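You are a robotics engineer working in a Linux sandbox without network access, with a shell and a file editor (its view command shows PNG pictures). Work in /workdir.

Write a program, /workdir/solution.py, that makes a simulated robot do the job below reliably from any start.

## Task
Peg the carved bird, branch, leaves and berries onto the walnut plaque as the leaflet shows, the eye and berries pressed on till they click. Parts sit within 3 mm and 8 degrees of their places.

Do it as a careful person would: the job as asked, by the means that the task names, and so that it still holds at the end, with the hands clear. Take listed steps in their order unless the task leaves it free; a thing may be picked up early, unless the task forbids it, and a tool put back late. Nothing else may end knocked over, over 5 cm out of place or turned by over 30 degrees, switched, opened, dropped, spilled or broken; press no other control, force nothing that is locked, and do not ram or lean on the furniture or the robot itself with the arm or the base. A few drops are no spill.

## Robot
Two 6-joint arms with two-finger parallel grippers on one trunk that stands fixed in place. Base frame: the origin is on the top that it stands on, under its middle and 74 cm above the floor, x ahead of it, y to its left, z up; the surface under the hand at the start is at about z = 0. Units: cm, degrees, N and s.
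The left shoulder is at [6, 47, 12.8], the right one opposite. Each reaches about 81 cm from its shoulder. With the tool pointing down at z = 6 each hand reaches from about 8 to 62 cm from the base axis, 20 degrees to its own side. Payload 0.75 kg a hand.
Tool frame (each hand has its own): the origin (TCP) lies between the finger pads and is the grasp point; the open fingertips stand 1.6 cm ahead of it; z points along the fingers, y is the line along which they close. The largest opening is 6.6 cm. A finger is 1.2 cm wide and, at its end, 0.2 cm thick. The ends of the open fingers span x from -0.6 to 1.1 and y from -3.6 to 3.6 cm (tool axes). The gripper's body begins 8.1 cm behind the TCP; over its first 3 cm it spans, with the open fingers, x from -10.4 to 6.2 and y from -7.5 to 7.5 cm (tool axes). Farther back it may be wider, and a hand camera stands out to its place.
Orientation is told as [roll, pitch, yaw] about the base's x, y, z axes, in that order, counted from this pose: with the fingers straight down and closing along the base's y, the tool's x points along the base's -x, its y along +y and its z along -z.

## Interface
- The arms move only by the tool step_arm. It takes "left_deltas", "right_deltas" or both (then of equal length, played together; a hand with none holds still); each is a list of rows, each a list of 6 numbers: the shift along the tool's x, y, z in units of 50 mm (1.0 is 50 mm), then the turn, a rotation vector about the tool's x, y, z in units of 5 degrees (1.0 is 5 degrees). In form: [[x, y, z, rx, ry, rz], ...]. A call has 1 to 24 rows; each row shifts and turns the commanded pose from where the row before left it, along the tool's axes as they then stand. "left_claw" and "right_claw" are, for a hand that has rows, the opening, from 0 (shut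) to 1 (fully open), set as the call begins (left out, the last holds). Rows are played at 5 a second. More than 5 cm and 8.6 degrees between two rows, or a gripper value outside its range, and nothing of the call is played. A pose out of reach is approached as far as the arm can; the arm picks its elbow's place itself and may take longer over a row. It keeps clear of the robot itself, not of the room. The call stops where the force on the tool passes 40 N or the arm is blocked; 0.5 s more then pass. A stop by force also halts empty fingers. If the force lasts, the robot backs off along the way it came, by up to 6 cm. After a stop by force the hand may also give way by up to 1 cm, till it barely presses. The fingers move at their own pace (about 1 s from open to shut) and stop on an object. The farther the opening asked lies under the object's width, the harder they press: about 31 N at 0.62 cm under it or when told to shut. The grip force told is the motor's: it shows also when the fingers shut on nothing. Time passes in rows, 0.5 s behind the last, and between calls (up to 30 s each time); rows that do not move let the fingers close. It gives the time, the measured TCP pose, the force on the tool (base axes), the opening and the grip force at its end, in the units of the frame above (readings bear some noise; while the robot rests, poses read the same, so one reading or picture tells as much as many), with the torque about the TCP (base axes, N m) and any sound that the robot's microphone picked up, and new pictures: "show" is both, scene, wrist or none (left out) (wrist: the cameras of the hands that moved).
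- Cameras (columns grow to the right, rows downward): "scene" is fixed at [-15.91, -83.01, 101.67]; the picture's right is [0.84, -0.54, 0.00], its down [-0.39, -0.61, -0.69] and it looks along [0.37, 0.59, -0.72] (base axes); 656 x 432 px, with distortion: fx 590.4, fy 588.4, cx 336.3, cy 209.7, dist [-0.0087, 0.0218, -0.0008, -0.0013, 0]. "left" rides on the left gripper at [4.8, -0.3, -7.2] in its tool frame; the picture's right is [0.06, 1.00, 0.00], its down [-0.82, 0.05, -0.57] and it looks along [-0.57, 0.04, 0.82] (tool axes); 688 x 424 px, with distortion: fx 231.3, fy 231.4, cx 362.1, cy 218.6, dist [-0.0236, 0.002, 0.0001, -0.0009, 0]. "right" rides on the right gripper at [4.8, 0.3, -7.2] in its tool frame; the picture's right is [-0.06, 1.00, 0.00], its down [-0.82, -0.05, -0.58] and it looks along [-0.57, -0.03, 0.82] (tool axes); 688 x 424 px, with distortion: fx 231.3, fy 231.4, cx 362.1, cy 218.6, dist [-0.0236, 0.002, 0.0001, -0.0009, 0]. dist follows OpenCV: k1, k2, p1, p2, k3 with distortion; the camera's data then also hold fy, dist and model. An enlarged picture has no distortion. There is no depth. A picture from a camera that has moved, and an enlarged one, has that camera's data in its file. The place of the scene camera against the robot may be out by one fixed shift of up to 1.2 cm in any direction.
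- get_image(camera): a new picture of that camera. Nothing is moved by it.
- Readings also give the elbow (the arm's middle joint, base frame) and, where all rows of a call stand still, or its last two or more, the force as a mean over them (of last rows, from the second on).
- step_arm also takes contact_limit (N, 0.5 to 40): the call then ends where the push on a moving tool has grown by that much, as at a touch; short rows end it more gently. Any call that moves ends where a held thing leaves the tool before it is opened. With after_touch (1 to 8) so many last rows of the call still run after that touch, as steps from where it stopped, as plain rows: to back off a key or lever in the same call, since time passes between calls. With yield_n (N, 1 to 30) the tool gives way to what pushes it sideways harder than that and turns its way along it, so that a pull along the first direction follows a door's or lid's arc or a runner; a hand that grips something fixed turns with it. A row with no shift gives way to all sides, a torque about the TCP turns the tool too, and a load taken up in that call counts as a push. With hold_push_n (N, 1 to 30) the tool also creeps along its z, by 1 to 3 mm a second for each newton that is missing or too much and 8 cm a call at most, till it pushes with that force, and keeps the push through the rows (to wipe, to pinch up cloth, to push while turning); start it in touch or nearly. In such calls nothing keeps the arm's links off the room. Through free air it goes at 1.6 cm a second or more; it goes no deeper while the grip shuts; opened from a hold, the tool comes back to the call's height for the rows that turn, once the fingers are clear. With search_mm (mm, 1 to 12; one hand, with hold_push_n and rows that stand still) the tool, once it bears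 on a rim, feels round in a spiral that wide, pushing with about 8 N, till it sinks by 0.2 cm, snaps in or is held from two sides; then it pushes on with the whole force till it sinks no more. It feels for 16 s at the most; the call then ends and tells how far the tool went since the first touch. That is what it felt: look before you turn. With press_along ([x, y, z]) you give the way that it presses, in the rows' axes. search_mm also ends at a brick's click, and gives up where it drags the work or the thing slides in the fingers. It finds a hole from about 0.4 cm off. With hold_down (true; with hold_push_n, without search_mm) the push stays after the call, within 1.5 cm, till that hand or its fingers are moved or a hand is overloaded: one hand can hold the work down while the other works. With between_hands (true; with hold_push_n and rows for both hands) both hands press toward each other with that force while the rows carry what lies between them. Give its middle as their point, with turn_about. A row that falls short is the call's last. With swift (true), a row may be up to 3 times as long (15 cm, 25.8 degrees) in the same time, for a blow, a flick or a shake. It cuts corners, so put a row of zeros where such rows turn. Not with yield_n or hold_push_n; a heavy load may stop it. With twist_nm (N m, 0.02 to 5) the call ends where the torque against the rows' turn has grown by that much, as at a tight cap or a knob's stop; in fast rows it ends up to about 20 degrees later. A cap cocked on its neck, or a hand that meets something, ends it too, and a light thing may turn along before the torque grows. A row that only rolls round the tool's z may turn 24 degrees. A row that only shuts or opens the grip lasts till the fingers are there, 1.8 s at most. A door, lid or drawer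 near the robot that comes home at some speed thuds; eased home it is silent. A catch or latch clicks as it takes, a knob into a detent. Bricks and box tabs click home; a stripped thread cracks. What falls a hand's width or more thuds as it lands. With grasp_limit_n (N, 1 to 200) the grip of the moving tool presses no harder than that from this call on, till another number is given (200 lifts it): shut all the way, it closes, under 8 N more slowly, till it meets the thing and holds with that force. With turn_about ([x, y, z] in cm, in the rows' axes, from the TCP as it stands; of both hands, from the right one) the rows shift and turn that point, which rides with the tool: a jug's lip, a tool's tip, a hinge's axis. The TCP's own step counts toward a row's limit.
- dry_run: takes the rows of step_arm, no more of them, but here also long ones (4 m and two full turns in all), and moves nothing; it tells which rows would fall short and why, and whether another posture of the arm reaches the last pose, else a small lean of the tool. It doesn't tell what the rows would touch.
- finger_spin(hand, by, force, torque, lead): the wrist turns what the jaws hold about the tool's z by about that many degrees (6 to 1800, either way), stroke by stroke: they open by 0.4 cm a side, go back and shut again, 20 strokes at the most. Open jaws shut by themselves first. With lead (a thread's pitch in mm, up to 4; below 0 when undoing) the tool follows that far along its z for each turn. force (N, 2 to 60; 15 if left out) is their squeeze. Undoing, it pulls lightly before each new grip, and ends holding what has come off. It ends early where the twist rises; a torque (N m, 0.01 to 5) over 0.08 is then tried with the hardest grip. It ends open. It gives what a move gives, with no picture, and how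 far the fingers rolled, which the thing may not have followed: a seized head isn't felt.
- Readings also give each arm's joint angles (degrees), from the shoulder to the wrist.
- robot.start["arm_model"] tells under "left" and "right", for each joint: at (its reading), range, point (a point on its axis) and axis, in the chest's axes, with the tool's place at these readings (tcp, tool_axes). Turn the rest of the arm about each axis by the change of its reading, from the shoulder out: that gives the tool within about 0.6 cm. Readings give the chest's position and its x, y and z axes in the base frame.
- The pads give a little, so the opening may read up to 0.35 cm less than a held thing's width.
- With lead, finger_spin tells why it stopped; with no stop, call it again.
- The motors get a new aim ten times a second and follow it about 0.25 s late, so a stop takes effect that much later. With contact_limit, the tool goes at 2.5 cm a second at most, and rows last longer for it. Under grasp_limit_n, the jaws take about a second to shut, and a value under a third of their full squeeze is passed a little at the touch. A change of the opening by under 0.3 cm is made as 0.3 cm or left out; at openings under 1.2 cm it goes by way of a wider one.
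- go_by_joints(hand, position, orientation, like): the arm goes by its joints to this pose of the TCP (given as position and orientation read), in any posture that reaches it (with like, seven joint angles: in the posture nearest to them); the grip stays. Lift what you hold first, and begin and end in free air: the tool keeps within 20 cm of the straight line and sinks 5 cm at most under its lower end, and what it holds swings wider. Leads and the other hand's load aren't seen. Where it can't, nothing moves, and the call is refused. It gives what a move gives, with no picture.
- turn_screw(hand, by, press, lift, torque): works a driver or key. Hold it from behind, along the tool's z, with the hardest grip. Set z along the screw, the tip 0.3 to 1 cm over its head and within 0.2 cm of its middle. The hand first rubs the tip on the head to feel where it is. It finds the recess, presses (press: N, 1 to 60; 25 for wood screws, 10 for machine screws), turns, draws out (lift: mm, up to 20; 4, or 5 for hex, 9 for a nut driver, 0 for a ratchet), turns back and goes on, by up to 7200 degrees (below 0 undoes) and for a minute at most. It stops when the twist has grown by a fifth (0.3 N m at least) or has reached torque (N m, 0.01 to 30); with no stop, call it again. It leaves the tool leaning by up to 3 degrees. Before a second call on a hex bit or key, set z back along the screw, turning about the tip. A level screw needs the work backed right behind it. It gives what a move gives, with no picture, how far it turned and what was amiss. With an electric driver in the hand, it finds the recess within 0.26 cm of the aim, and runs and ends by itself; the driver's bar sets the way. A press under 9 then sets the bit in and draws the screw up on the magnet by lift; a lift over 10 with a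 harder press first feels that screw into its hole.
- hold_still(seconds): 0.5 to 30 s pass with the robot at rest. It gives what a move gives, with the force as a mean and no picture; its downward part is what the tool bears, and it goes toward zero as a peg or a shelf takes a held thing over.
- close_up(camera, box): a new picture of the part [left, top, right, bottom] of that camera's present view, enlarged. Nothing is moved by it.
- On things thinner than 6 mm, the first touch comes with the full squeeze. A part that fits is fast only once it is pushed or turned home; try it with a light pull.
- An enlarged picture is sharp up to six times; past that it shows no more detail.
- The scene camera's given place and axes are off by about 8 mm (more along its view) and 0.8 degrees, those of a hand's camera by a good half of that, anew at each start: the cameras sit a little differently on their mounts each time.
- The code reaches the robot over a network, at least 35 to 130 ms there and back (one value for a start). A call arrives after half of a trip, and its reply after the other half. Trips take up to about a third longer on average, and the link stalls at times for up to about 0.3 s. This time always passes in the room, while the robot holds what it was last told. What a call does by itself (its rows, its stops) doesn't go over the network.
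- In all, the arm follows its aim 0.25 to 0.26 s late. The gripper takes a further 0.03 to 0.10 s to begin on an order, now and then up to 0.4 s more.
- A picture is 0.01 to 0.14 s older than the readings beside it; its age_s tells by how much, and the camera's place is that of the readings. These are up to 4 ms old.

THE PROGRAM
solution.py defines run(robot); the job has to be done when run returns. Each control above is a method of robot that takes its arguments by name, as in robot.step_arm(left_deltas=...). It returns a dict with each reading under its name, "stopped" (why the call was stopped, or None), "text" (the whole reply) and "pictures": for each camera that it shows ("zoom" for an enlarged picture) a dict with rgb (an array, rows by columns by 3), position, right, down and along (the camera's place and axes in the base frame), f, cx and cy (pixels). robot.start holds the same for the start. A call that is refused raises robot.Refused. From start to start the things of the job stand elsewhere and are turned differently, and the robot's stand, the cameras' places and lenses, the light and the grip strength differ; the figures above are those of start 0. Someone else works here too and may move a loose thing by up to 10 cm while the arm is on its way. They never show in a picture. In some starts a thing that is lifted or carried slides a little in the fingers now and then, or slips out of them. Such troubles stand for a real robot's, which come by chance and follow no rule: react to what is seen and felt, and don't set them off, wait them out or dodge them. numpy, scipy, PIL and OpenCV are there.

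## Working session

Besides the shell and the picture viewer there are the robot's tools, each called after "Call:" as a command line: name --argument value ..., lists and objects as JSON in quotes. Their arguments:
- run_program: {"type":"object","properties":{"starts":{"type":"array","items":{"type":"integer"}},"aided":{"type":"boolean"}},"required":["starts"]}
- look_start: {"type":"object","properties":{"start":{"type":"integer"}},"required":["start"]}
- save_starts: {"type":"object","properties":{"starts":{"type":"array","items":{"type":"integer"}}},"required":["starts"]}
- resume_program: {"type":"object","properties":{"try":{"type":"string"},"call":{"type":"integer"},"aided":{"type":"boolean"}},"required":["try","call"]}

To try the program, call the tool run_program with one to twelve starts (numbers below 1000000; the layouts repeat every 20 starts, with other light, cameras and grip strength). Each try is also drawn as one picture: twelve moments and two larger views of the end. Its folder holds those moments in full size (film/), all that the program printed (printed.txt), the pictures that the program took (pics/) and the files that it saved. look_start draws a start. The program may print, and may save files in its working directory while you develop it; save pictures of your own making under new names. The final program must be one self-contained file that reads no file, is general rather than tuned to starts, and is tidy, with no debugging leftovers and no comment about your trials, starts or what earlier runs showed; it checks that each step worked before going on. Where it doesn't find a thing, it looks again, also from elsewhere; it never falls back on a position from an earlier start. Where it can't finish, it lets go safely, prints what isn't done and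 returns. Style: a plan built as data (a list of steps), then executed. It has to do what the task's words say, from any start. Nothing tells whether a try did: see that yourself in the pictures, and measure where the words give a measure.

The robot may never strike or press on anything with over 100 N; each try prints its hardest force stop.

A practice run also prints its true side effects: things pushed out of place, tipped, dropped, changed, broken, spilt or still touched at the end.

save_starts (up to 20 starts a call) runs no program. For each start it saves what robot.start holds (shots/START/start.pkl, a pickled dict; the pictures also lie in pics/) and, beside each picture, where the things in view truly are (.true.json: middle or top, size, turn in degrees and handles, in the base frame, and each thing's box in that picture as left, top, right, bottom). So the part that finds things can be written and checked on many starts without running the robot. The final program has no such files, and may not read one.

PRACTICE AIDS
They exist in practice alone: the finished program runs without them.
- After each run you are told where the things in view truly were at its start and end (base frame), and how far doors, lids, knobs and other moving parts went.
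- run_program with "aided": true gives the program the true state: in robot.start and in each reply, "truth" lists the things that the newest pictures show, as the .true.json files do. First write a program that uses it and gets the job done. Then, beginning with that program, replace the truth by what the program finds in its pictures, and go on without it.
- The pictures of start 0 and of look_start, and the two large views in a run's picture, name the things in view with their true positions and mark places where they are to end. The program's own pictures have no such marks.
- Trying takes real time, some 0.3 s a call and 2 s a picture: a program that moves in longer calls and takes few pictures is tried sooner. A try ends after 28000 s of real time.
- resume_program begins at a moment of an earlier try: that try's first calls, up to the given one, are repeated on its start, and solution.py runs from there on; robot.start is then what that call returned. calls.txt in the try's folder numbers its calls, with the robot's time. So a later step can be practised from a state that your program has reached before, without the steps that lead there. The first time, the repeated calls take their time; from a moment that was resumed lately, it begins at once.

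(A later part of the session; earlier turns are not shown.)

Call:
run_program --starts '[153,154,155,156,157,158,159,160,161,162,163,164]'

```text
start 153: the program ran to its end; ended at 817 s after 750 calls; force stops 0; side effects: none; picture: runs/063_start153/film.png
truly, at the start (base frame, cm): carved branch middle [34.6, -20.3, 2.0], turned -31.0 degrees; carved bird body middle [15.7, 7.2, 1.2], turned -116.0 degrees; carved tail middle [21.1, 30.6, 2.0], turned 91.0 degrees; carved wing middle [44.0, 25.9, 1.9], turned 77.0 degrees; carved leaf middle [21.5, -20.2, 2.0], turned 38.0 degrees; carved leaf middle [16.4, -35.1, 0.8], turned -75.0 degrees; carved leaf middle [21.2, -29.1, 2.0], turned -106.0 degrees; carved leaf middle [31.2, -29.5, 2.0], turned -70.0 degrees; carved leaf middle [48.4, -13.9, 2.0], turned 95.0 degrees; eye bead middle [46.5, 21.6, 1.7], turned 30.0 degrees; wooden berry middle [49.5, -8.5, 2.0], turned 8.0 degrees; wooden berry middle [35.9, -28.7, 2.0], turned -39.0 degrees; wooden berry middle [47.4, -37.0, 0.8], turned 0.0 degrees; walnut plaque middle [32.7, 0.0, 2.6], turned -90.0 degrees; bird plaque project board middle [36.2, 0.0, 1.0], turned -90.0 degrees; duster middle [28.5, -44.2, 1.9], its own corners [[37.2, -44.5, 0.1], [25.9, -50.6, 0.1], [28.7, -39.4, 0.1], [35.0, -42.8, 3.6]], 17% lying open
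truly, at the end (base frame, cm): carved branch middle [28.8, 5.4, 3.8], turned -89.0 degrees; carved bird body middle [35.5, 0.9, 4.2], turned -89.0 degrees; carved tail middle [28.3, -2.4, 3.8], turned -89.0 degrees; carved wing middle [34.0, -0.3, 5.3], turned -90.0 degrees; carved leaf middle [33.9, -9.5, 3.8], turned -79.0 degrees; carved leaf middle [38.2, -6.2, 3.8], turned -40.0 degrees; carved leaf middle [27.8, -9.4, 3.8], turned -124.0 degrees; carved leaf middle [37.6, 8.5, 3.8], turned 41.0 degrees; carved leaf middle [32.6, 8.0, 3.8], turned 71.0 degrees; eye bead middle [38.9, 1.7, 5.1], turned -55.0 degrees; wooden berry middle [34.0, -4.7, 3.8], turned 98.0 degrees; wooden berry middle [25.8, 4.9, 3.8], turned -24.0 degrees; wooden berry middle [30.6, -5.5, 3.8], turned 116.0 degrees; duster middle [28.5, -44.2, 1.9], its own corners [[37.2, -44.5, 0.1], [25.9, -50.6, 0.1], [28.7, -39.4, 0.1], [35.0, -42.8, 3.6]], 17% lying open; yellow plug middle [11.5, -65.3, 0.7], turned -90.0 degrees; walnut plaque middle [32.7, 0.0, 2.6], turned -89.0 degrees
All parts are on the plaque.

start 154: the program ran to its end; ended at 952 s after 839 calls; force stops 0; side effects: none; picture: runs/063_start154/film.png
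truly, at the start (base frame, cm): carved branch middle [48.0, 4.9, 2.0], turned 101.0 degrees; carved bird body middle [16.1, 6.6, 1.2], turned -166.0 degrees; carved tail middle [25.2, 32.7, 2.0], turned -82.0 degrees; carved wing middle [43.3, 28.3, 1.9], turned -54.0 degrees; carved leaf middle [29.5, -20.6, 2.0], turned -114.0 degrees; carved leaf middle [19.1, -32.2, 1.4], turned -62.0 degrees; carved leaf middle [17.3, -20.3, 0.8], turned 4.0 degrees; carved leaf middle [17.0, -13.0, 0.8], turned 83.0 degrees; carved leaf middle [48.6, -12.8, 2.0], turned -102.0 degrees; eye bead middle [46.8, 20.3, 1.7], turned -7.0 degrees; wooden berry middle [37.2, -18.0, 2.0], turned -102.0 degrees; wooden berry middle [37.6, -25.4, 2.0], turned -21.0 degrees; wooden berry middle [53.2, -29.5, 0.8], turned 119.0 degrees; walnut plaque middle [32.7, 0.0, 2.6], turned -90.0 degrees; bird plaque project board middle [36.2, 0.0, 1.0], turned -90.0 degrees; leaflet middle [63.5, 0.0, 13.3], turned -90.0 degrees
truly, at the end (base frame, cm): carved branch middle [29.0, 5.6, 3.8], turned -90.0 degrees; carved bird body middle [35.6, 1.0, 4.2], turned -90.0 degrees; carved tail middle [28.4, -2.3, 3.8], turned -90.0 degrees; carved wing middle [34.2, -0.3, 5.3], turned -90.0 degrees; carved leaf middle [32.8, 8.1, 3.8], turned 71.0 degrees; carved leaf middle [27.8, -9.2, 3.8], turned -123.0 degrees; carved leaf middle [33.8, -9.4, 3.8], turned -80.0 degrees; carved leaf middle [38.3, -6.1, 3.8], turned -40.0 degrees; carved leaf middle [37.8, 8.5, 3.8], turned 40.0 degrees; eye bead middle [39.1, 1.8, 5.1], turned -98.0 degrees; wooden berry middle [26.0, 5.1, 3.8], turned 110.0 degrees; wooden berry middle [34.0, -4.6, 3.8], turned 99.0 degrees; wooden berry middle [30.6,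 -5.3, 3.8], turned -68.0 degrees; duster middle [28.5, -44.2, 1.9], its own corners [[37.2, -44.5, 0.1], [25.9, -50.6, 0.1], [28.7, -39.4, 0.1], [34.9, -42.8, 3.6]], 17% lying open; yellow plug middle [11.5, -65.3, 0.7], turned -90.0 degrees; walnut plaque middle [32.8, 0.1, 2.6], turned -90.0 degrees
Setback with the tail: the part was not seen clearly from the hand.
Setback with the tail: the part was not seen clearly from the hand.
Setback with the berry 3: the part was not seen clearly from the hand.
All parts are on the plaque.

start 155: the program ran to its end; ended at 827 s after 761 calls; force stops 0; side effects: none; picture: runs/063_start155/film.png
truly, at the start (base frame, cm): carved branch middle [47.4, 1.0, 2.0], turned -98.0 degrees; carved bird body middle [30.2, 21.3, 2.4], turned -84.0 degrees; carved tail middle [26.4, 37.0, 1.6], turned -169.0 degrees; carved wing middle [43.1, 26.6, 1.9], turned 101.0 degrees; carved leaf middle [31.7, -28.9, 2.0], turned 69.0 degrees; carved leaf middle [22.7, -31.3, 2.0], turned -10.0 degrees; carved leaf middle [16.4, -26.8, 0.8], turned 129.0 degrees; carved leaf middle [16.6, -33.5, 0.8], turned 112.0 degrees; carved leaf middle [46.6, -22.0, 2.0], turned 10.0 degrees; eye bead middle [44.8, 16.8, 1.7], turned 155.0 degrees; wooden berry middle [47.3, -9.7, 2.0], turned -50.0 degrees; wooden berry middle [50.7, -30.0, 2.0], turned -11.0 degrees; wooden berry middle [40.8, -33.7, 2.0], turned 167.0 degrees; walnut plaque middle [32.7, 0.0, 2.6], turned -90.0 degrees; bird plaque project board middle [36.2, 0.0, 1.0], turned -90.0 degrees; duster middle [28.5, -44.2, 1.9], its own corners [[37.2, -44.5, 0.1], [25.9, -50.6, 0.1], [28.7, -39.4, 0.1], [34.9, -42.9, 3.6]], 17% lying open
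truly, at the end (base frame, cm): carved branch middle [28.8, 5.5, 3.8], turned -89.0 degrees; carved bird body middle [35.6, 1.0, 4.2], turned -89.0 degrees; carved tail middle [28.4, -2.4, 3.8], turned -90.0 degrees; carved wing middle [34.1, -0.3, 5.3], turned -89.0 degrees; carved leaf middle [32.7, 8.1, 3.8], turned 70.0 degrees; carved leaf middle [38.2, -6.1, 3.8], turned -40.0 degrees; carved leaf middle [27.8, -9.2, 3.8], turned -124.0 degrees; carved leaf middle [33.9, -9.4, 3.8], turned -79.0 degrees; carved leaf middle [37.6, 8.6, 3.8], turned 40.0 degrees; eye bead middle [39.0, 1.9, 5.1], turned 59.0 degrees; wooden berry middle [25.9, 5.0, 3.8], turned -17.0 degrees; wooden berry middle [30.6, -5.4, 3.8], turned 70.0 degrees; wooden berry middle [34.0, -4.6, 3.8], turned -67.0 degrees; duster middle [28.5, -44.2, 1.9], its own corners [[37.2, -44.5, 0.1], [25.9, -50.6, 0.1], [28.7, -39.4, 0.1], [34.9, -42.9, 3.6]], 17% lying open; walnut plaque middle [32.7, 0.1, 2.6], turned -89.0 degrees; bird plaque project board middle [36.2, 0.0, 1.0], turned -90.0 degrees
All parts are on the plaque.

start 156: the program ran to its end; ended at 878 s after 796 calls; force stops 0; side effects: none; picture: runs/063_start156/film.png
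truly, at the start (base frame, cm): carved branch middle [47.4, 1.1, 2.0], turned -98.0 degrees; carved bird body middle [15.9, 14.0, 1.8], turned -127.0 degrees; carved tail middle [24.8, 29.8, 2.0], turned -179.0 degrees; carved wing middle [43.3, 34.1, 1.9], turned 47.0 degrees; carved leaf middle [25.9, -28.2, 2.0], turned -174.0 degrees; carved leaf middle [17.2, -32.6, 0.8], turned -91.0 degrees; carved leaf middle [17.4, -8.8, 1.1], turned 130.0 degrees; carved leaf middle [18.4, -21.4, 1.2], turned 90.0 degrees; carved leaf middle [38.2, -17.3, 2.0], turned 88.0 degrees; eye bead middle [45.7, 17.3, 1.7], turned -13.0 degrees; wooden berry middle [46.8, -20.1, 2.0], turned -49.0 degrees; wooden berry middle [41.8, -29.8, 2.0], turned 69.0 degrees; wooden berry middle [42.2, -34.6, 2.0], turned -80.0 degrees; walnut plaque middle [32.7, 0.0, 2.6], turned -90.0 degrees; bird plaque project board middle [36.2, 0.0, 1.0], turned -90.0 degrees; leaflet middle [63.9, -1.3, 13.3], turned -89.0 degrees
truly, at the end (base frame, cm): carved branch middle [28.8, 5.4, 3.8], turned -90.0 degrees; carved bird body middle [35.5, 0.9, 4.2], turned -90.0 degrees; carved tail middle [28.3, -2.5, 3.8], turned -90.0 degrees; carved wing middle [34.0, -0.4, 5.3], turned -90.0 degrees; carved leaf middle [37.6, 8.4, 3.8], turned 40.0 degrees; carved leaf middle [38.1, -6.3, 3.8], turned -41.0 degrees; carved leaf middle [33.7, -9.5, 3.8], turned -80.0 degrees; carved leaf middle [27.7, -9.4, 3.8], turned -125.0 degrees; carved leaf middle [32.7, 7.9, 3.8], turned 70.0 degrees; eye bead middle [38.9, 1.7, 5.1], turned -99.0 degrees; wooden berry middle [25.9, 4.9, 3.8], turned 137.0 degrees; wooden berry middle [33.9, -4.8, 3.8], turned -165.0 degrees; wooden berry middle [30.5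, -5.5, 3.8], turned -30.0 degrees; duster middle [28.5, -44.2, 1.9], its own corners [[37.2, -44.5, 0.1], [25.9, -50.6, 0.1], [28.7, -39.4, 0.1], [35.0, -42.8, 3.6]], 17% lying open; walnut plaque middle [32.7, -0.1, 2.6], turned -90.0 degrees; bird plaque project board middle [36.2, 0.0, 1.0], turned -90.0 degrees
Setback with the leaf 4: the arm was stopped (stopped in row 1 (right hand): the held thing left the tool; the commanded pose is now the measured one).
All parts are on the plaque.

start 157: the program ran to its end; ended at 915 s after 817 calls; force stops 0; side effects: none; picture: runs/063_start157/film.png
truly, at the start (base frame, cm): carved branch middle [49.9, 0.3, 2.0], turned 92.0 degrees; carved bird body middle [25.3, 22.5, 2.4], turned 86.0 degrees; carved tail middle [29.1, 35.2, 2.0], turned 175.0 degrees; carved wing middle [44.7, 26.2, 1.9], turned -75.0 degrees; carved leaf middle [31.5, -17.3, 2.0], turned -72.0 degrees; carved leaf middle [19.3, -33.0, 1.6], turned 9.0 degrees; carved leaf middle [15.6, -16.7, 0.8], turned 65.0 degrees; carved leaf middle [17.3, -23.1, 0.8], turned -72.0 degrees; carved leaf middle [37.7, -20.5, 2.0], turned -85.0 degrees; eye bead middle [49.8, -9.6, 1.7], turned 66.0 degrees; wooden berry middle [42.1, -16.4, 2.0], turned 146.0 degrees; wooden berry middle [41.7, -27.8, 2.0], turned 19.0 degrees; wooden berry middle [49.7, -33.7, 2.0], turned 42.0 degrees; walnut plaque middle [32.7, 0.0, 2.6], turned -90.0 degrees; bird plaque project board middle [36.2, 0.0, 1.0], turned -90.0 degrees; duster middle [28.5, -44.2, 1.9], its own corners [[37.2, -44.5, 0.1], [25.9, -50.6, 0.1], [28.7, -39.4, 0.1], [34.9, -42.8, 3.7]], 17% lying open
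truly, at the end (base frame, cm): carved branch middle [28.9, 5.4, 3.8], turned -90.0 degrees; carved bird body middle [35.6, 0.9, 4.2], turned -90.0 degrees; carved tail middle [28.3, -2.4, 3.8], turned -90.0 degrees; carved wing middle [34.2, -0.4, 5.3], turned -90.0 degrees; carved leaf middle [37.8, 8.3, 3.8], turned 40.0 degrees; carved leaf middle [38.2, -6.3, 3.8], turned -40.0 degrees; carved leaf middle [33.8, -9.5, 3.8], turned -80.0 degrees; carved leaf middle [27.7, -9.3, 3.8], turned -125.0 degrees; carved leaf middle [32.8, 8.0, 3.8], turned 70.0 degrees; eye bead middle [39.1, 1.7, 5.1], turned 79.0 degrees; wooden berry middle [26.0, 5.0, 3.8], turned -8.0 degrees; wooden berry middle [33.9, -4.8, 3.8], turned 138.0 degrees; wooden berry middle [30.5, -5.5, 3.8], turned 83.0 degrees; duster middle [28.5, -44.2, 1.9], its own corners [[37.2, -44.5, 0.1], [25.9, -50.6, 0.1], [28.7, -39.4, 0.1], [34.9, -42.8, 3.7]], 17% lying open; walnut plaque middle [32.8, -0.1, 2.6], turned -90.0 degrees; bird plaque project board middle [36.2, 0.0, 1.0], turned -90.0 degrees
All parts are on the plaque.

start 158: the program ran to its end; ended at 940 s after 870 calls; force stops 0; side effects: none; picture: runs/063_start158/film.png
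truly, at the start (base frame, cm): carved branch middle [47.4, 2.5, 2.0], turned -75.0 degrees; carved bird body middle [24.6, 18.7, 2.4], turned -85.0 degrees; carved tail middle [24.9, 37.5, 1.5], turned 105.0 degrees; carved wing middle [41.5, 25.7, 1.9], turned -125.0 degrees; carved leaf middle [18.2, -5.9, 0.8], turned -86.0 degrees; carved leaf middle [30.2, -16.9, 2.0], turned 52.0 degrees; carved leaf middle [15.8, -15.2, 0.8], turned -97.0 degrees; carved leaf middle [31.2, -29.5, 2.0], turned -70.0 degrees; carved leaf middle [50.1, -15.3, 2.0], turned 67.0 degrees; eye bead middle [50.0, 16.7, 1.7], turned 13.0 degrees; wooden berry middle [45.4, -10.5, 2.0], turned -50.0 degrees; wooden berry middle [51.0, -28.0, 2.0], turned 134.0 degrees; wooden berry middle [48.5, -22.4, 2.0], turned 60.0 degrees; walnut plaque middle [32.7, 0.0, 2.6], turned -90.0 degrees; bird plaque project board middle [36.2, 0.0, 1.0], turned -90.0 degrees; leaflet middle [63.8, 1.6, 13.3], turned -90.0 degrees
truly, at the end (base frame, cm): carved branch middle [28.9, 5.4, 3.8], turned -90.0 degrees; carved bird body middle [35.6, 0.8, 4.2], turned -90.0 degrees; carved tail middle [28.3, -2.4, 3.8], turned -90.0 degrees; carved wing middle [34.1, -0.4, 5.3], turned -92.0 degrees; carved leaf middle [33.7, -9.6, 3.8], turned -80.0 degrees; carved leaf middle [32.7, 7.9, 3.8], turned 71.0 degrees; carved leaf middle [27.7, -9.3, 3.8], turned -125.0 degrees; carved leaf middle [37.7, 8.3, 3.8], turned 40.0 degrees; carved leaf middle [38.1, -6.3, 3.8], turned -41.0 degrees; eye bead middle [39.0, 1.6, 5.1], turned -99.0 degrees; wooden berry middle [33.9, -4.8, 3.8], turned 78.0 degrees; wooden berry middle [30.5, -5.5, 3.8], turned -166.0 degrees; wooden berry middle [25.9, 4.9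, 3.8], turned -146.0 degrees; duster middle [28.5, -44.2, 1.9], its own corners [[37.2, -44.5, 0.1], [25.9, -50.6, 0.1], [28.7, -39.4, 0.1], [34.9, -42.9, 3.6]], 17% lying open; walnut plaque middle [32.7, -0.1, 2.6], turned -90.0 degrees; bird plaque project board middle [36.2, 0.0, 1.0], turned -90.0 degrees
All parts are on the plaque.

start 159: the program ran to its end; ended at 1053 s after 971 calls; force stops 0; side effects: none; picture: runs/063_start159/film.png
truly, at the start (base frame, cm): carved branch middle [49.2, 0.0, 2.0], turned 80.0 degrees; carved bird body middle [26.4, 19.2, 2.4], turned 91.0 degrees; carved tail middle [19.2, 33.1, 1.6], turned 101.0 degrees; carved wing middle [42.3, 30.0, 1.9], turned -78.0 degrees; carved leaf middle [27.8, -21.3, 2.0], turned -26.0 degrees; carved leaf middle [18.0, -6.0, 0.8], turned 141.0 degrees; carved leaf middle [31.2, -29.5, 2.0], turned -70.0 degrees; carved leaf middle [38.1, -18.2, 2.0], turned 143.0 degrees; eye bead middle [44.7, 12.9, 1.7], turned -155.0 degrees; wooden berry middle [45.0, -15.5, 2.0], turned 71.0 degrees; wooden berry middle [51.9, -34.3, 2.0], turned -167.0 degrees; wooden berry middle [37.7, -26.9, 2.0], turned 87.0 degrees; walnut plaque middle [32.7, 0.0, 2.6], turned -90.0 degrees; bird plaque project board middle [36.2, 0.0, 1.0], turned -90.0 degrees; leaflet middle [64.0, -0.2, 13.3], turned -91.0 degrees; duster middle [28.5, -44.2, 1.9], its own corners [[37.2, -44.5, 0.1], [25.9, -50.6, 0.1], [28.7, -39.4, 0.1], [34.9, -42.9, 3.6]], 17% lying open
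truly, at the end (base frame, cm): carved branch middle [28.8, 5.4, 3.8], turned -89.0 degrees; carved bird body middle [35.5, 0.8, 4.2], turned -89.0 degrees; carved tail middle [28.3, -2.5, 3.8], turned -89.0 degrees; carved wing middle [34.0, -0.4, 5.3], turned -89.0 degrees; carved leaf middle [38.2, -6.2, 3.8], turned -40.0 degrees; carved leaf middle [33.8, -9.5, 3.8], turned -80.0 degrees; carved leaf middle [27.7, -9.3, 3.8], turned -124.0 degrees; carved leaf middle [37.6, 8.4, 3.8], turned 40.0 degrees; carved leaf middle [32.6, 8.0, 3.8], turned 70.0 degrees; eye bead middle [38.9, 1.7, 5.1], turned 120.0 degrees; wooden berry middle [25.8, 4.9, 3.8], turned 105.0 degrees; wooden berry middle [30.5, -5.5, 3.8], turned 82.0 degrees; wooden berry middle [33.9, -4.8, 3.8], turned -152.0 degrees; duster middle [28.5, -44.2, 1.9], its own corners [[37.2, -44.5, 0.1], [25.9, -50.6, 0.1], [28.7, -39.4, 0.1], [34.9, -42.9, 3.6]], 17% lying open; yellow plug middle [11.5, -65.3, 0.7], turned -90.0 degrees; walnut plaque middle [32.7, -0.1, 2.6], turned -90.0 degrees
Setback with the branch: the arm was stopped (stopped in row 18 (left hand): the held thing left the tool; the commanded pose is now the measured one).
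Setback with the leaf 4: the arm was stopped (stopped in row 1 (right hand): the held thing left the tool; the commanded pose is now the measured one).
All parts are on the plaque.

start 160: the program ran to its end; ended at 968 s after 873 calls; force stops 0; side effects: none; picture: runs/063_start160/film.png
truly, at the start (base frame, cm): carved branch middle [47.2, 1.6, 2.0], turned 81.0 degrees; carved bird body middle [23.5, 23.5, 2.4], turned 16.0 degrees; carved tail middle [31.7, 39.2, 0.8], turned -74.0 degrees; carved wing middle [44.0, 24.9, 1.9], turned 171.0 degrees; carved leaf middle [21.0, -18.8, 2.0], turned 28.0 degrees; carved leaf middle [30.7, -22.9, 2.0], turned 92.0 degrees; carved leaf middle [17.5, -32.5, 0.8], turned -14.0 degrees; carved leaf middle [31.2, -29.5, 2.0], turned -70.0 degrees; carved leaf middle [49.3, -13.2, 2.0], turned 136.0 degrees; eye bead middle [38.9, 16.5, 1.7], turned -70.0 degrees; wooden berry middle [47.7, -7.8, 2.0], turned 60.0 degrees; wooden berry middle [36.4, -23.1, 2.0], turned -151.0 degrees; wooden berry middle [48.1, -32.6, 2.0], turned 175.0 degrees; walnut plaque middle [32.7, 0.0, 2.6], turned -90.0 degrees; bird plaque project board middle [36.2, 0.0, 1.0], turned -90.0 degrees; duster middle [28.5, -44.2, 1.9], its own corners [[37.2, -44.5, 0.1], [25.9, -50.6, 0.1], [28.7, -39.4, 0.1], [34.9, -42.9, 3.6]], 17% lying open
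truly, at the end (base frame, cm): carved branch middle [28.9, 5.5, 3.8], turned -90.0 degrees; carved bird body middle [35.6, 1.0, 4.2], turned -90.0 degrees; carved tail middle [28.3, -2.3, 3.8], turned -90.0 degrees; carved wing middle [34.1, -0.2, 5.3], turned -90.0 degrees; carved leaf middle [33.8, -9.4, 3.8], turned -80.0 degrees; carved leaf middle [32.8, 8.1, 3.8], turned 70.0 degrees; carved leaf middle [27.8, -9.2, 3.8], turned -125.0 degrees; carved leaf middle [37.7, 8.5, 3.8], turned 40.0 degrees; carved leaf middle [38.2, -6.1, 3.8], turned -40.0 degrees; eye bead middle [39.0, 1.8, 5.1], turned -162.0 degrees; wooden berry middle [34.0, -4.6, 3.8], turned 177.0 degrees; wooden berry middle [25.9, 5.1, 3.8], turned 61.0 degrees; wooden berry middle [30.6, -5.3, 3.8], turned 73.0 degrees; duster middle [28.5, -44.2, 1.9], its own corners [[37.2, -44.5, 0.1], [25.9, -50.6, 0.1], [28.7, -39.4, 0.1], [34.9, -42.9, 3.6]], 17% lying open; yellow plug middle [11.5, -65.3, 0.7], turned -90.0 degrees; walnut plaque middle [32.8, 0.1, 2.6], turned -90.0 degrees
All parts are on the plaque.

start 161: the program ran to its end; ended at 893 s after 798 calls; force stops 0; side effects: none; picture: runs/063_start161/film.png
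truly, at the start (base frame, cm): carved branch middle [49.1, 5.8, 2.0], turned 74.0 degrees; carved bird body middle [18.9, 21.7, 2.1], turned -76.0 degrees; carved tail middle [29.1, 37.1, 1.4], turned -112.0 degrees; carved wing middle [36.5, 33.1, 1.9], turned 22.0 degrees; carved leaf middle [20.5, -21.4, 2.0], turned 156.0 degrees; carved leaf middle [16.4, -29.8, 0.8], turned -53.0 degrees; carved leaf middle [17.2, -12.3, 0.8], turned 163.0 degrees; carved leaf middle [30.6, -27.5, 2.0], turned -5.0 degrees; carved leaf middle [47.2, -11.7, 2.0], turned 100.0 degrees; eye bead middle [40.6, 18.3, 1.7], turned -22.0 degrees; wooden berry middle [42.6, -16.4, 2.0], turned 37.0 degrees; wooden berry middle [41.4, -25.6, 2.0], turned 25.0 degrees; wooden berry middle [37.9, -29.9, 2.0], turned 108.0 degrees; walnut plaque middle [32.7, 0.0, 2.6], turned -90.0 degrees; bird plaque project board middle [36.2, 0.0, 1.0], turned -90.0 degrees; leaflet middle [63.5, 0.0, 13.3], turned -90.0 degrees
truly, at the end (base frame, cm): carved branch middle [28.9, 5.4, 3.8], turned -90.0 degrees; carved bird body middle [35.6, 0.8, 4.2], turned -90.0 degrees; carved tail middle [28.3, -2.5, 3.8], turned -90.0 degrees; carved wing middle [34.1, -0.4, 5.3], turned -90.0 degrees; carved leaf middle [33.7, -9.6, 3.8], turned -80.0 degrees; carved leaf middle [27.6, -9.3, 3.8], turned -125.0 degrees; carved leaf middle [38.1, -6.3, 3.8], turned -40.0 degrees; carved leaf middle [32.7, 7.9, 3.8], turned 70.0 degrees; carved leaf middle [37.7, 8.3, 3.8], turned 40.0 degrees; eye bead middle [39.0, 1.7, 5.1], turned -123.0 degrees; wooden berry middle [25.9, 4.9, 3.8], turned -117.0 degrees; wooden berry middle [33.9, -4.8, 3.8], turned 143.0 degrees; wooden berry middle [30.5,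 -5.5, 3.8], turned 1.0 degrees; duster middle [28.5, -44.2, 1.9], its own corners [[37.2, -44.5, 0.1], [25.9, -50.6, 0.1], [28.7, -39.4, 0.1], [35.0, -42.8, 3.6]], 17% lying open; walnut plaque middle [32.7, -0.1, 2.6], turned -90.0 degrees; bird plaque project board middle [36.2, 0.0, 1.0], turned -90.0 degrees
All parts are on the plaque.

start 162: the program ran to its end; ended at 896 s after 828 calls; force stops 0; side effects: none; picture: runs/063_start162/film.png
truly, at the start (base frame, cm): carved branch middle [49.3, 17.9, 2.0], turned 76.0 degrees; carved bird body middle [14.8, 5.6, 1.2], turned 94.0 degrees; carved tail middle [25.9, 29.4, 2.0], turned -44.0 degrees; carved wing middle [51.1, 28.4, 1.9], turned 67.0 degrees; carved leaf middle [15.8, -16.6, 0.8], turned 129.0 degrees; carved leaf middle [25.1, -23.0, 2.0], turned 105.0 degrees; carved leaf middle [16.5, -6.0, 0.8], turned -72.0 degrees; carved leaf middle [26.7, -30.3, 2.0], turned -85.0 degrees; carved leaf middle [49.1, -6.8, 2.0], turned 8.0 degrees; eye bead middle [39.6, 15.7, 1.7], turned -105.0 degrees; wooden berry middle [50.7, -17.2, 2.0], turned -101.0 degrees; wooden berry middle [41.6, -29.5, 2.0], turned -164.0 degrees; wooden berry middle [48.0, -31.2, 2.0], turned -54.0 degrees; walnut plaque middle [32.7, 0.0, 2.6], turned -90.0 degrees; bird plaque project board middle [36.2, 0.0, 1.0], turned -90.0 degrees; leaflet middle [63.5, 0.0, 13.3], turned -90.0 degrees
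truly, at the end (base frame, cm): carved branch middle [28.8, 5.6, 3.8], turned -90.0 degrees; carved bird body middle [35.5, 1.0, 4.2], turned -89.0 degrees; carved tail middle [28.2, -2.2, 3.8], turned -90.0 degrees; carved wing middle [34.0, -0.2, 5.3], turned -89.0 degrees; carved leaf middle [27.7, -9.2, 3.8], turned -125.0 degrees; carved leaf middle [38.1, -6.2, 3.8], turned -40.0 degrees; carved leaf middle [33.7, -9.4, 3.8], turned -80.0 degrees; carved leaf middle [32.7, 8.1, 3.8], turned 71.0 degrees; carved leaf middle [37.7, 8.5, 3.8], turned 40.0 degrees; eye bead middle [38.9, 1.8, 5.1], turned 136.0 degrees; wooden berry middle [30.5, -5.3, 3.8], turned -81.0 degrees; wooden berry middle [25.9, 5.1, 3.8], turned 41.0 degrees; wooden berry middle [33.9, -4.6, 3.8], turned 63.0 degrees; duster middle [28.5, -44.2, 1.9], its own corners [[37.2, -44.5, 0.1], [25.9, -50.6, 0.1], [28.7, -39.4, 0.1], [34.9, -42.9, 3.6]], 17% lying open; walnut plaque middle [32.7, 0.1, 2.6], turned -90.0 degrees; bird plaque project board middle [36.2, 0.0, 1.0], turned -90.0 degrees
Setback with the berry 3: the part was not seen clearly from the hand.
All parts are on the plaque.

start 163: the program ran to its end; ended at 829 s after 766 calls; force stops 0; side effects: none; picture: runs/063_start163/film.png
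truly, at the start (base frame, cm): carved branch middle [47.3, -1.5, 2.0], turned -110.0 degrees; carved bird body middle [16.0, 19.7, 1.8], turned 101.0 degrees; carved tail middle [20.7, 31.5, 2.0], turned 124.0 degrees; carved wing middle [47.9, 26.5, 1.9], turned 162.0 degrees; carved leaf middle [17.5, -8.0, 0.8], turned 64.0 degrees; carved leaf middle [16.6, -20.9, 0.8], turned -66.0 degrees; carved leaf middle [26.1, -17.2, 2.0], turned -85.0 degrees; carved leaf middle [17.2, -26.8, 0.8], turned -169.0 degrees; carved leaf middle [38.8, -20.3, 2.0], turned 43.0 degrees; eye bead middle [51.1, 13.7, 1.7], turned 39.0 degrees; wooden berry middle [43.5, -15.4, 2.0], turned -32.0 degrees; wooden berry middle [37.5, -26.0, 2.0], turned -139.0 degrees; wooden berry middle [38.5, -30.2, 2.0], turned -112.0 degrees; walnut plaque middle [32.7, 0.0, 2.6], turned -90.0 degrees; bird plaque project board middle [36.2, 0.0, 1.0], turned -90.0 degrees; leaflet middle [64.0, 3.2, 13.3], turned -91.0 degrees
truly, at the end (base frame, cm): carved branch middle [28.9, 5.4, 3.8], turned -90.0 degrees; carved bird body middle [35.5, 0.8, 4.2], turned -90.0 degrees; carved tail middle [28.3, -2.5, 3.8], turned -89.0 degrees; carved wing middle [34.1, -0.4, 5.3], turned -90.0 degrees; carved leaf middle [33.7, -9.6, 3.8], turned -80.0 degrees; carved leaf middle [27.7, -9.3, 3.8], turned -125.0 degrees; carved leaf middle [32.8, 7.9, 3.8], turned 70.0 degrees; carved leaf middle [38.2, -6.3, 3.8], turned -40.0 degrees; carved leaf middle [37.7, 8.3, 3.8], turned 40.0 degrees; eye bead middle [39.0, 1.7, 5.1], turned -66.0 degrees; wooden berry middle [25.9, 4.9, 3.8], turned -80.0 degrees; wooden berry middle [33.9, -4.8, 3.8], turned -17.0 degrees; wooden berry middle [30.5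, -5.5, 3.8], turned 145.0 degrees; duster middle [28.5, -44.2, 1.9], its own corners [[37.2, -44.5, 0.1], [25.9, -50.6, 0.1], [28.7, -39.4, 0.1], [35.0, -42.8, 3.6]], 17% lying open; yellow plug middle [11.5, -65.3, 0.7], turned -90.0 degrees; walnut plaque middle [32.7, -0.1, 2.6], turned -90.0 degrees
Setback with the wing: the part was not seen clearly from the hand.
All parts are on the plaque.

start 164: the program ran to its end; ended at 838 s after 748 calls; force stops 0; side effects: none; picture: runs/063_start164/film.png
truly, at the start (base frame, cm): carved branch middle [47.4, 1.1, 2.0], turned -98.0 degrees; carved bird body middle [16.1, 16.6, 1.2], turned 140.0 degrees; carved tail middle [20.7, 29.3, 2.0], turned -72.0 degrees; carved wing middle [48.2, 25.0, 1.9], turned 45.0 degrees; carved leaf middle [21.9, -16.5, 2.0], turned -169.0 degrees; carved leaf middle [18.8, -7.7, 1.5], turned 13.0 degrees; carved leaf middle [29.2, -20.9, 2.0], turned 155.0 degrees; carved leaf middle [22.9, -30.5, 2.0], turned -59.0 degrees; carved leaf middle [46.5, -12.5, 2.0], turned -31.0 degrees; eye bead middle [42.0, 17.4, 1.7], turned -170.0 degrees; wooden berry middle [35.7, -21.1, 2.0], turned -1.0 degrees; wooden berry middle [41.6, -28.6, 2.0], turned -157.0 degrees; wooden berry middle [33.2, -27.3, 2.0], turned -58.0 degrees; walnut plaque middle [32.7, 0.0, 2.6], turned -90.0 degrees; bird plaque project board middle [36.2, 0.0, 1.0], turned -90.0 degrees; leaflet middle [64.2, -1.3, 13.3], turned -90.0 degrees
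truly, at the end (base frame, cm): carved branch middle [28.7, 5.4, 3.8], turned -90.0 degrees; carved bird body middle [35.5, 0.9, 4.2], turned -89.0 degrees; carved tail middle [28.3, -2.5, 3.8], turned -90.0 degrees; carved wing middle [34.0, -0.4, 5.3], turned -89.0 degrees; carved leaf middle [33.7, -9.5, 3.8], turned -80.0 degrees; carved leaf middle [27.7, -9.4, 3.8], turned -124.0 degrees; carved leaf middle [37.6, 8.4, 3.8], turned 41.0 degrees; carved leaf middle [38.2, -6.3, 3.8], turned -40.0 degrees; carved leaf middle [32.6, 8.0, 3.8], turned 71.0 degrees; eye bead middle [38.9, 1.8, 5.1], turned 94.0 degrees; wooden berry middle [25.8, 4.9, 3.8], turned 33.0 degrees; wooden berry middle [33.9, -4.7, 3.8], turned -34.0 degrees; wooden berry middle [30.5, -5.5, 3.8], turned -15.0 degrees; duster middle [28.5, -44.2, 1.9], its own corners [[37.2, -44.5, 0.1], [25.9, -50.6, 0.1], [28.7, -39.4, 0.1], [35.0, -42.8, 3.6]], 17% lying open; yellow plug middle [11.5, -65.3, 0.7], turned -90.0 degrees; walnut plaque middle [32.6, -0.1, 2.6], turned -89.0 degrees
All parts are on the plaque.
```

```bash
cd /workdir && cmp solution.py runs/063_start159/solution.py && cmp solution.py final_v7.py && echo identical; grep -nE "^(import|from) " solution.py; grep -cE "\bopen\(|pickle|imread|np\.load|#DEV|truth" solution.py; cat runs/063_start1*/printed.txt | grep -c "All parts are on the plaque"
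```

```text
identical
5:from dataclasses import dataclass
6:from functools import lru_cache
7:from itertools import islice, product
9:import cv2
10:import numpy as np
11:from scipy.ndimage import gaussian_filter1d
12:from scipy.optimize import least_squares
13:from scipy.spatial.transform import Rotation
0
12
```

View /workdir/runs/063_start159/film.png

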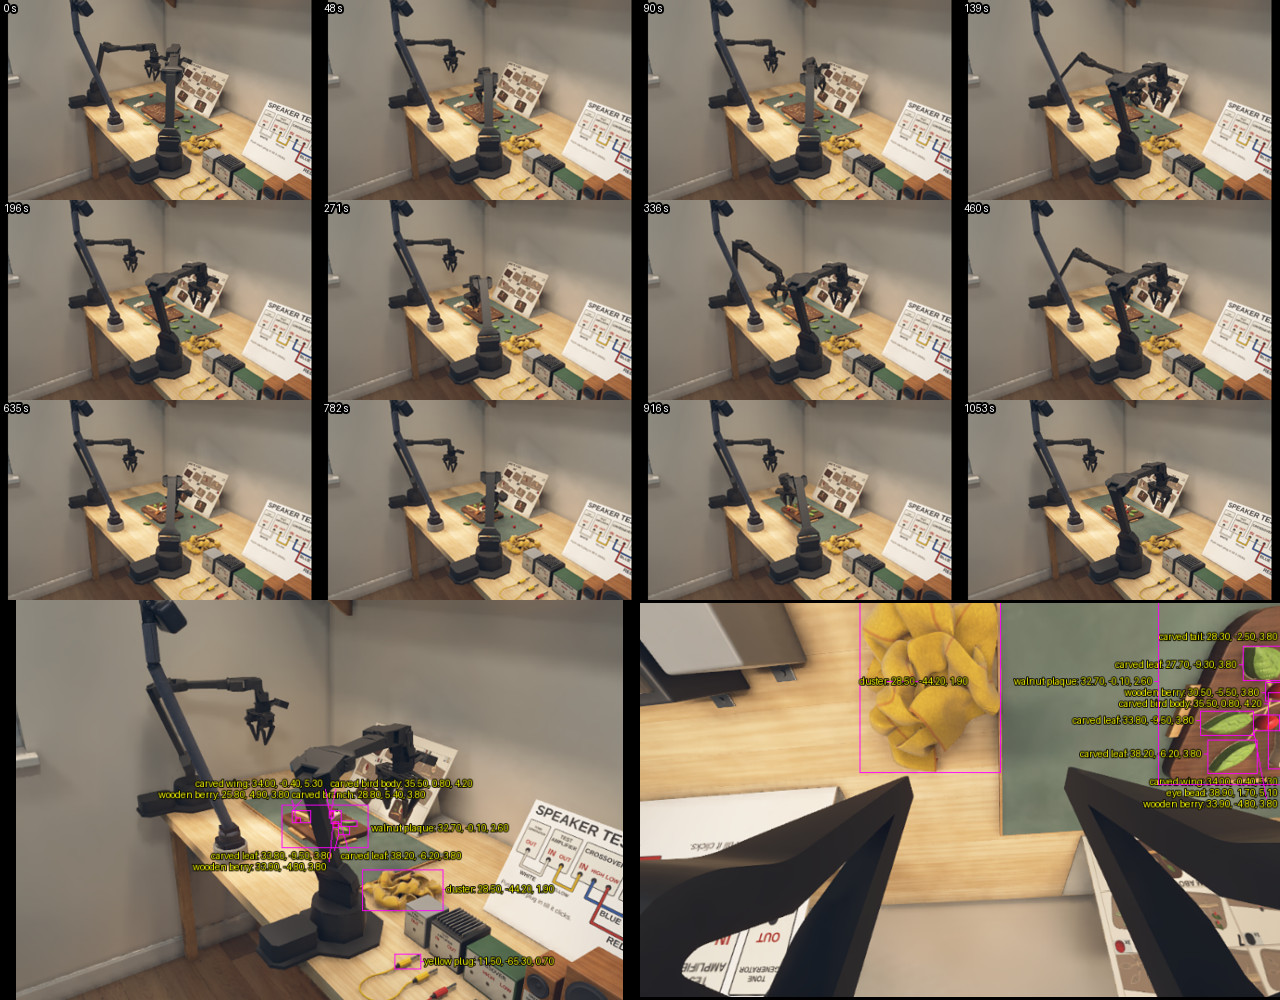

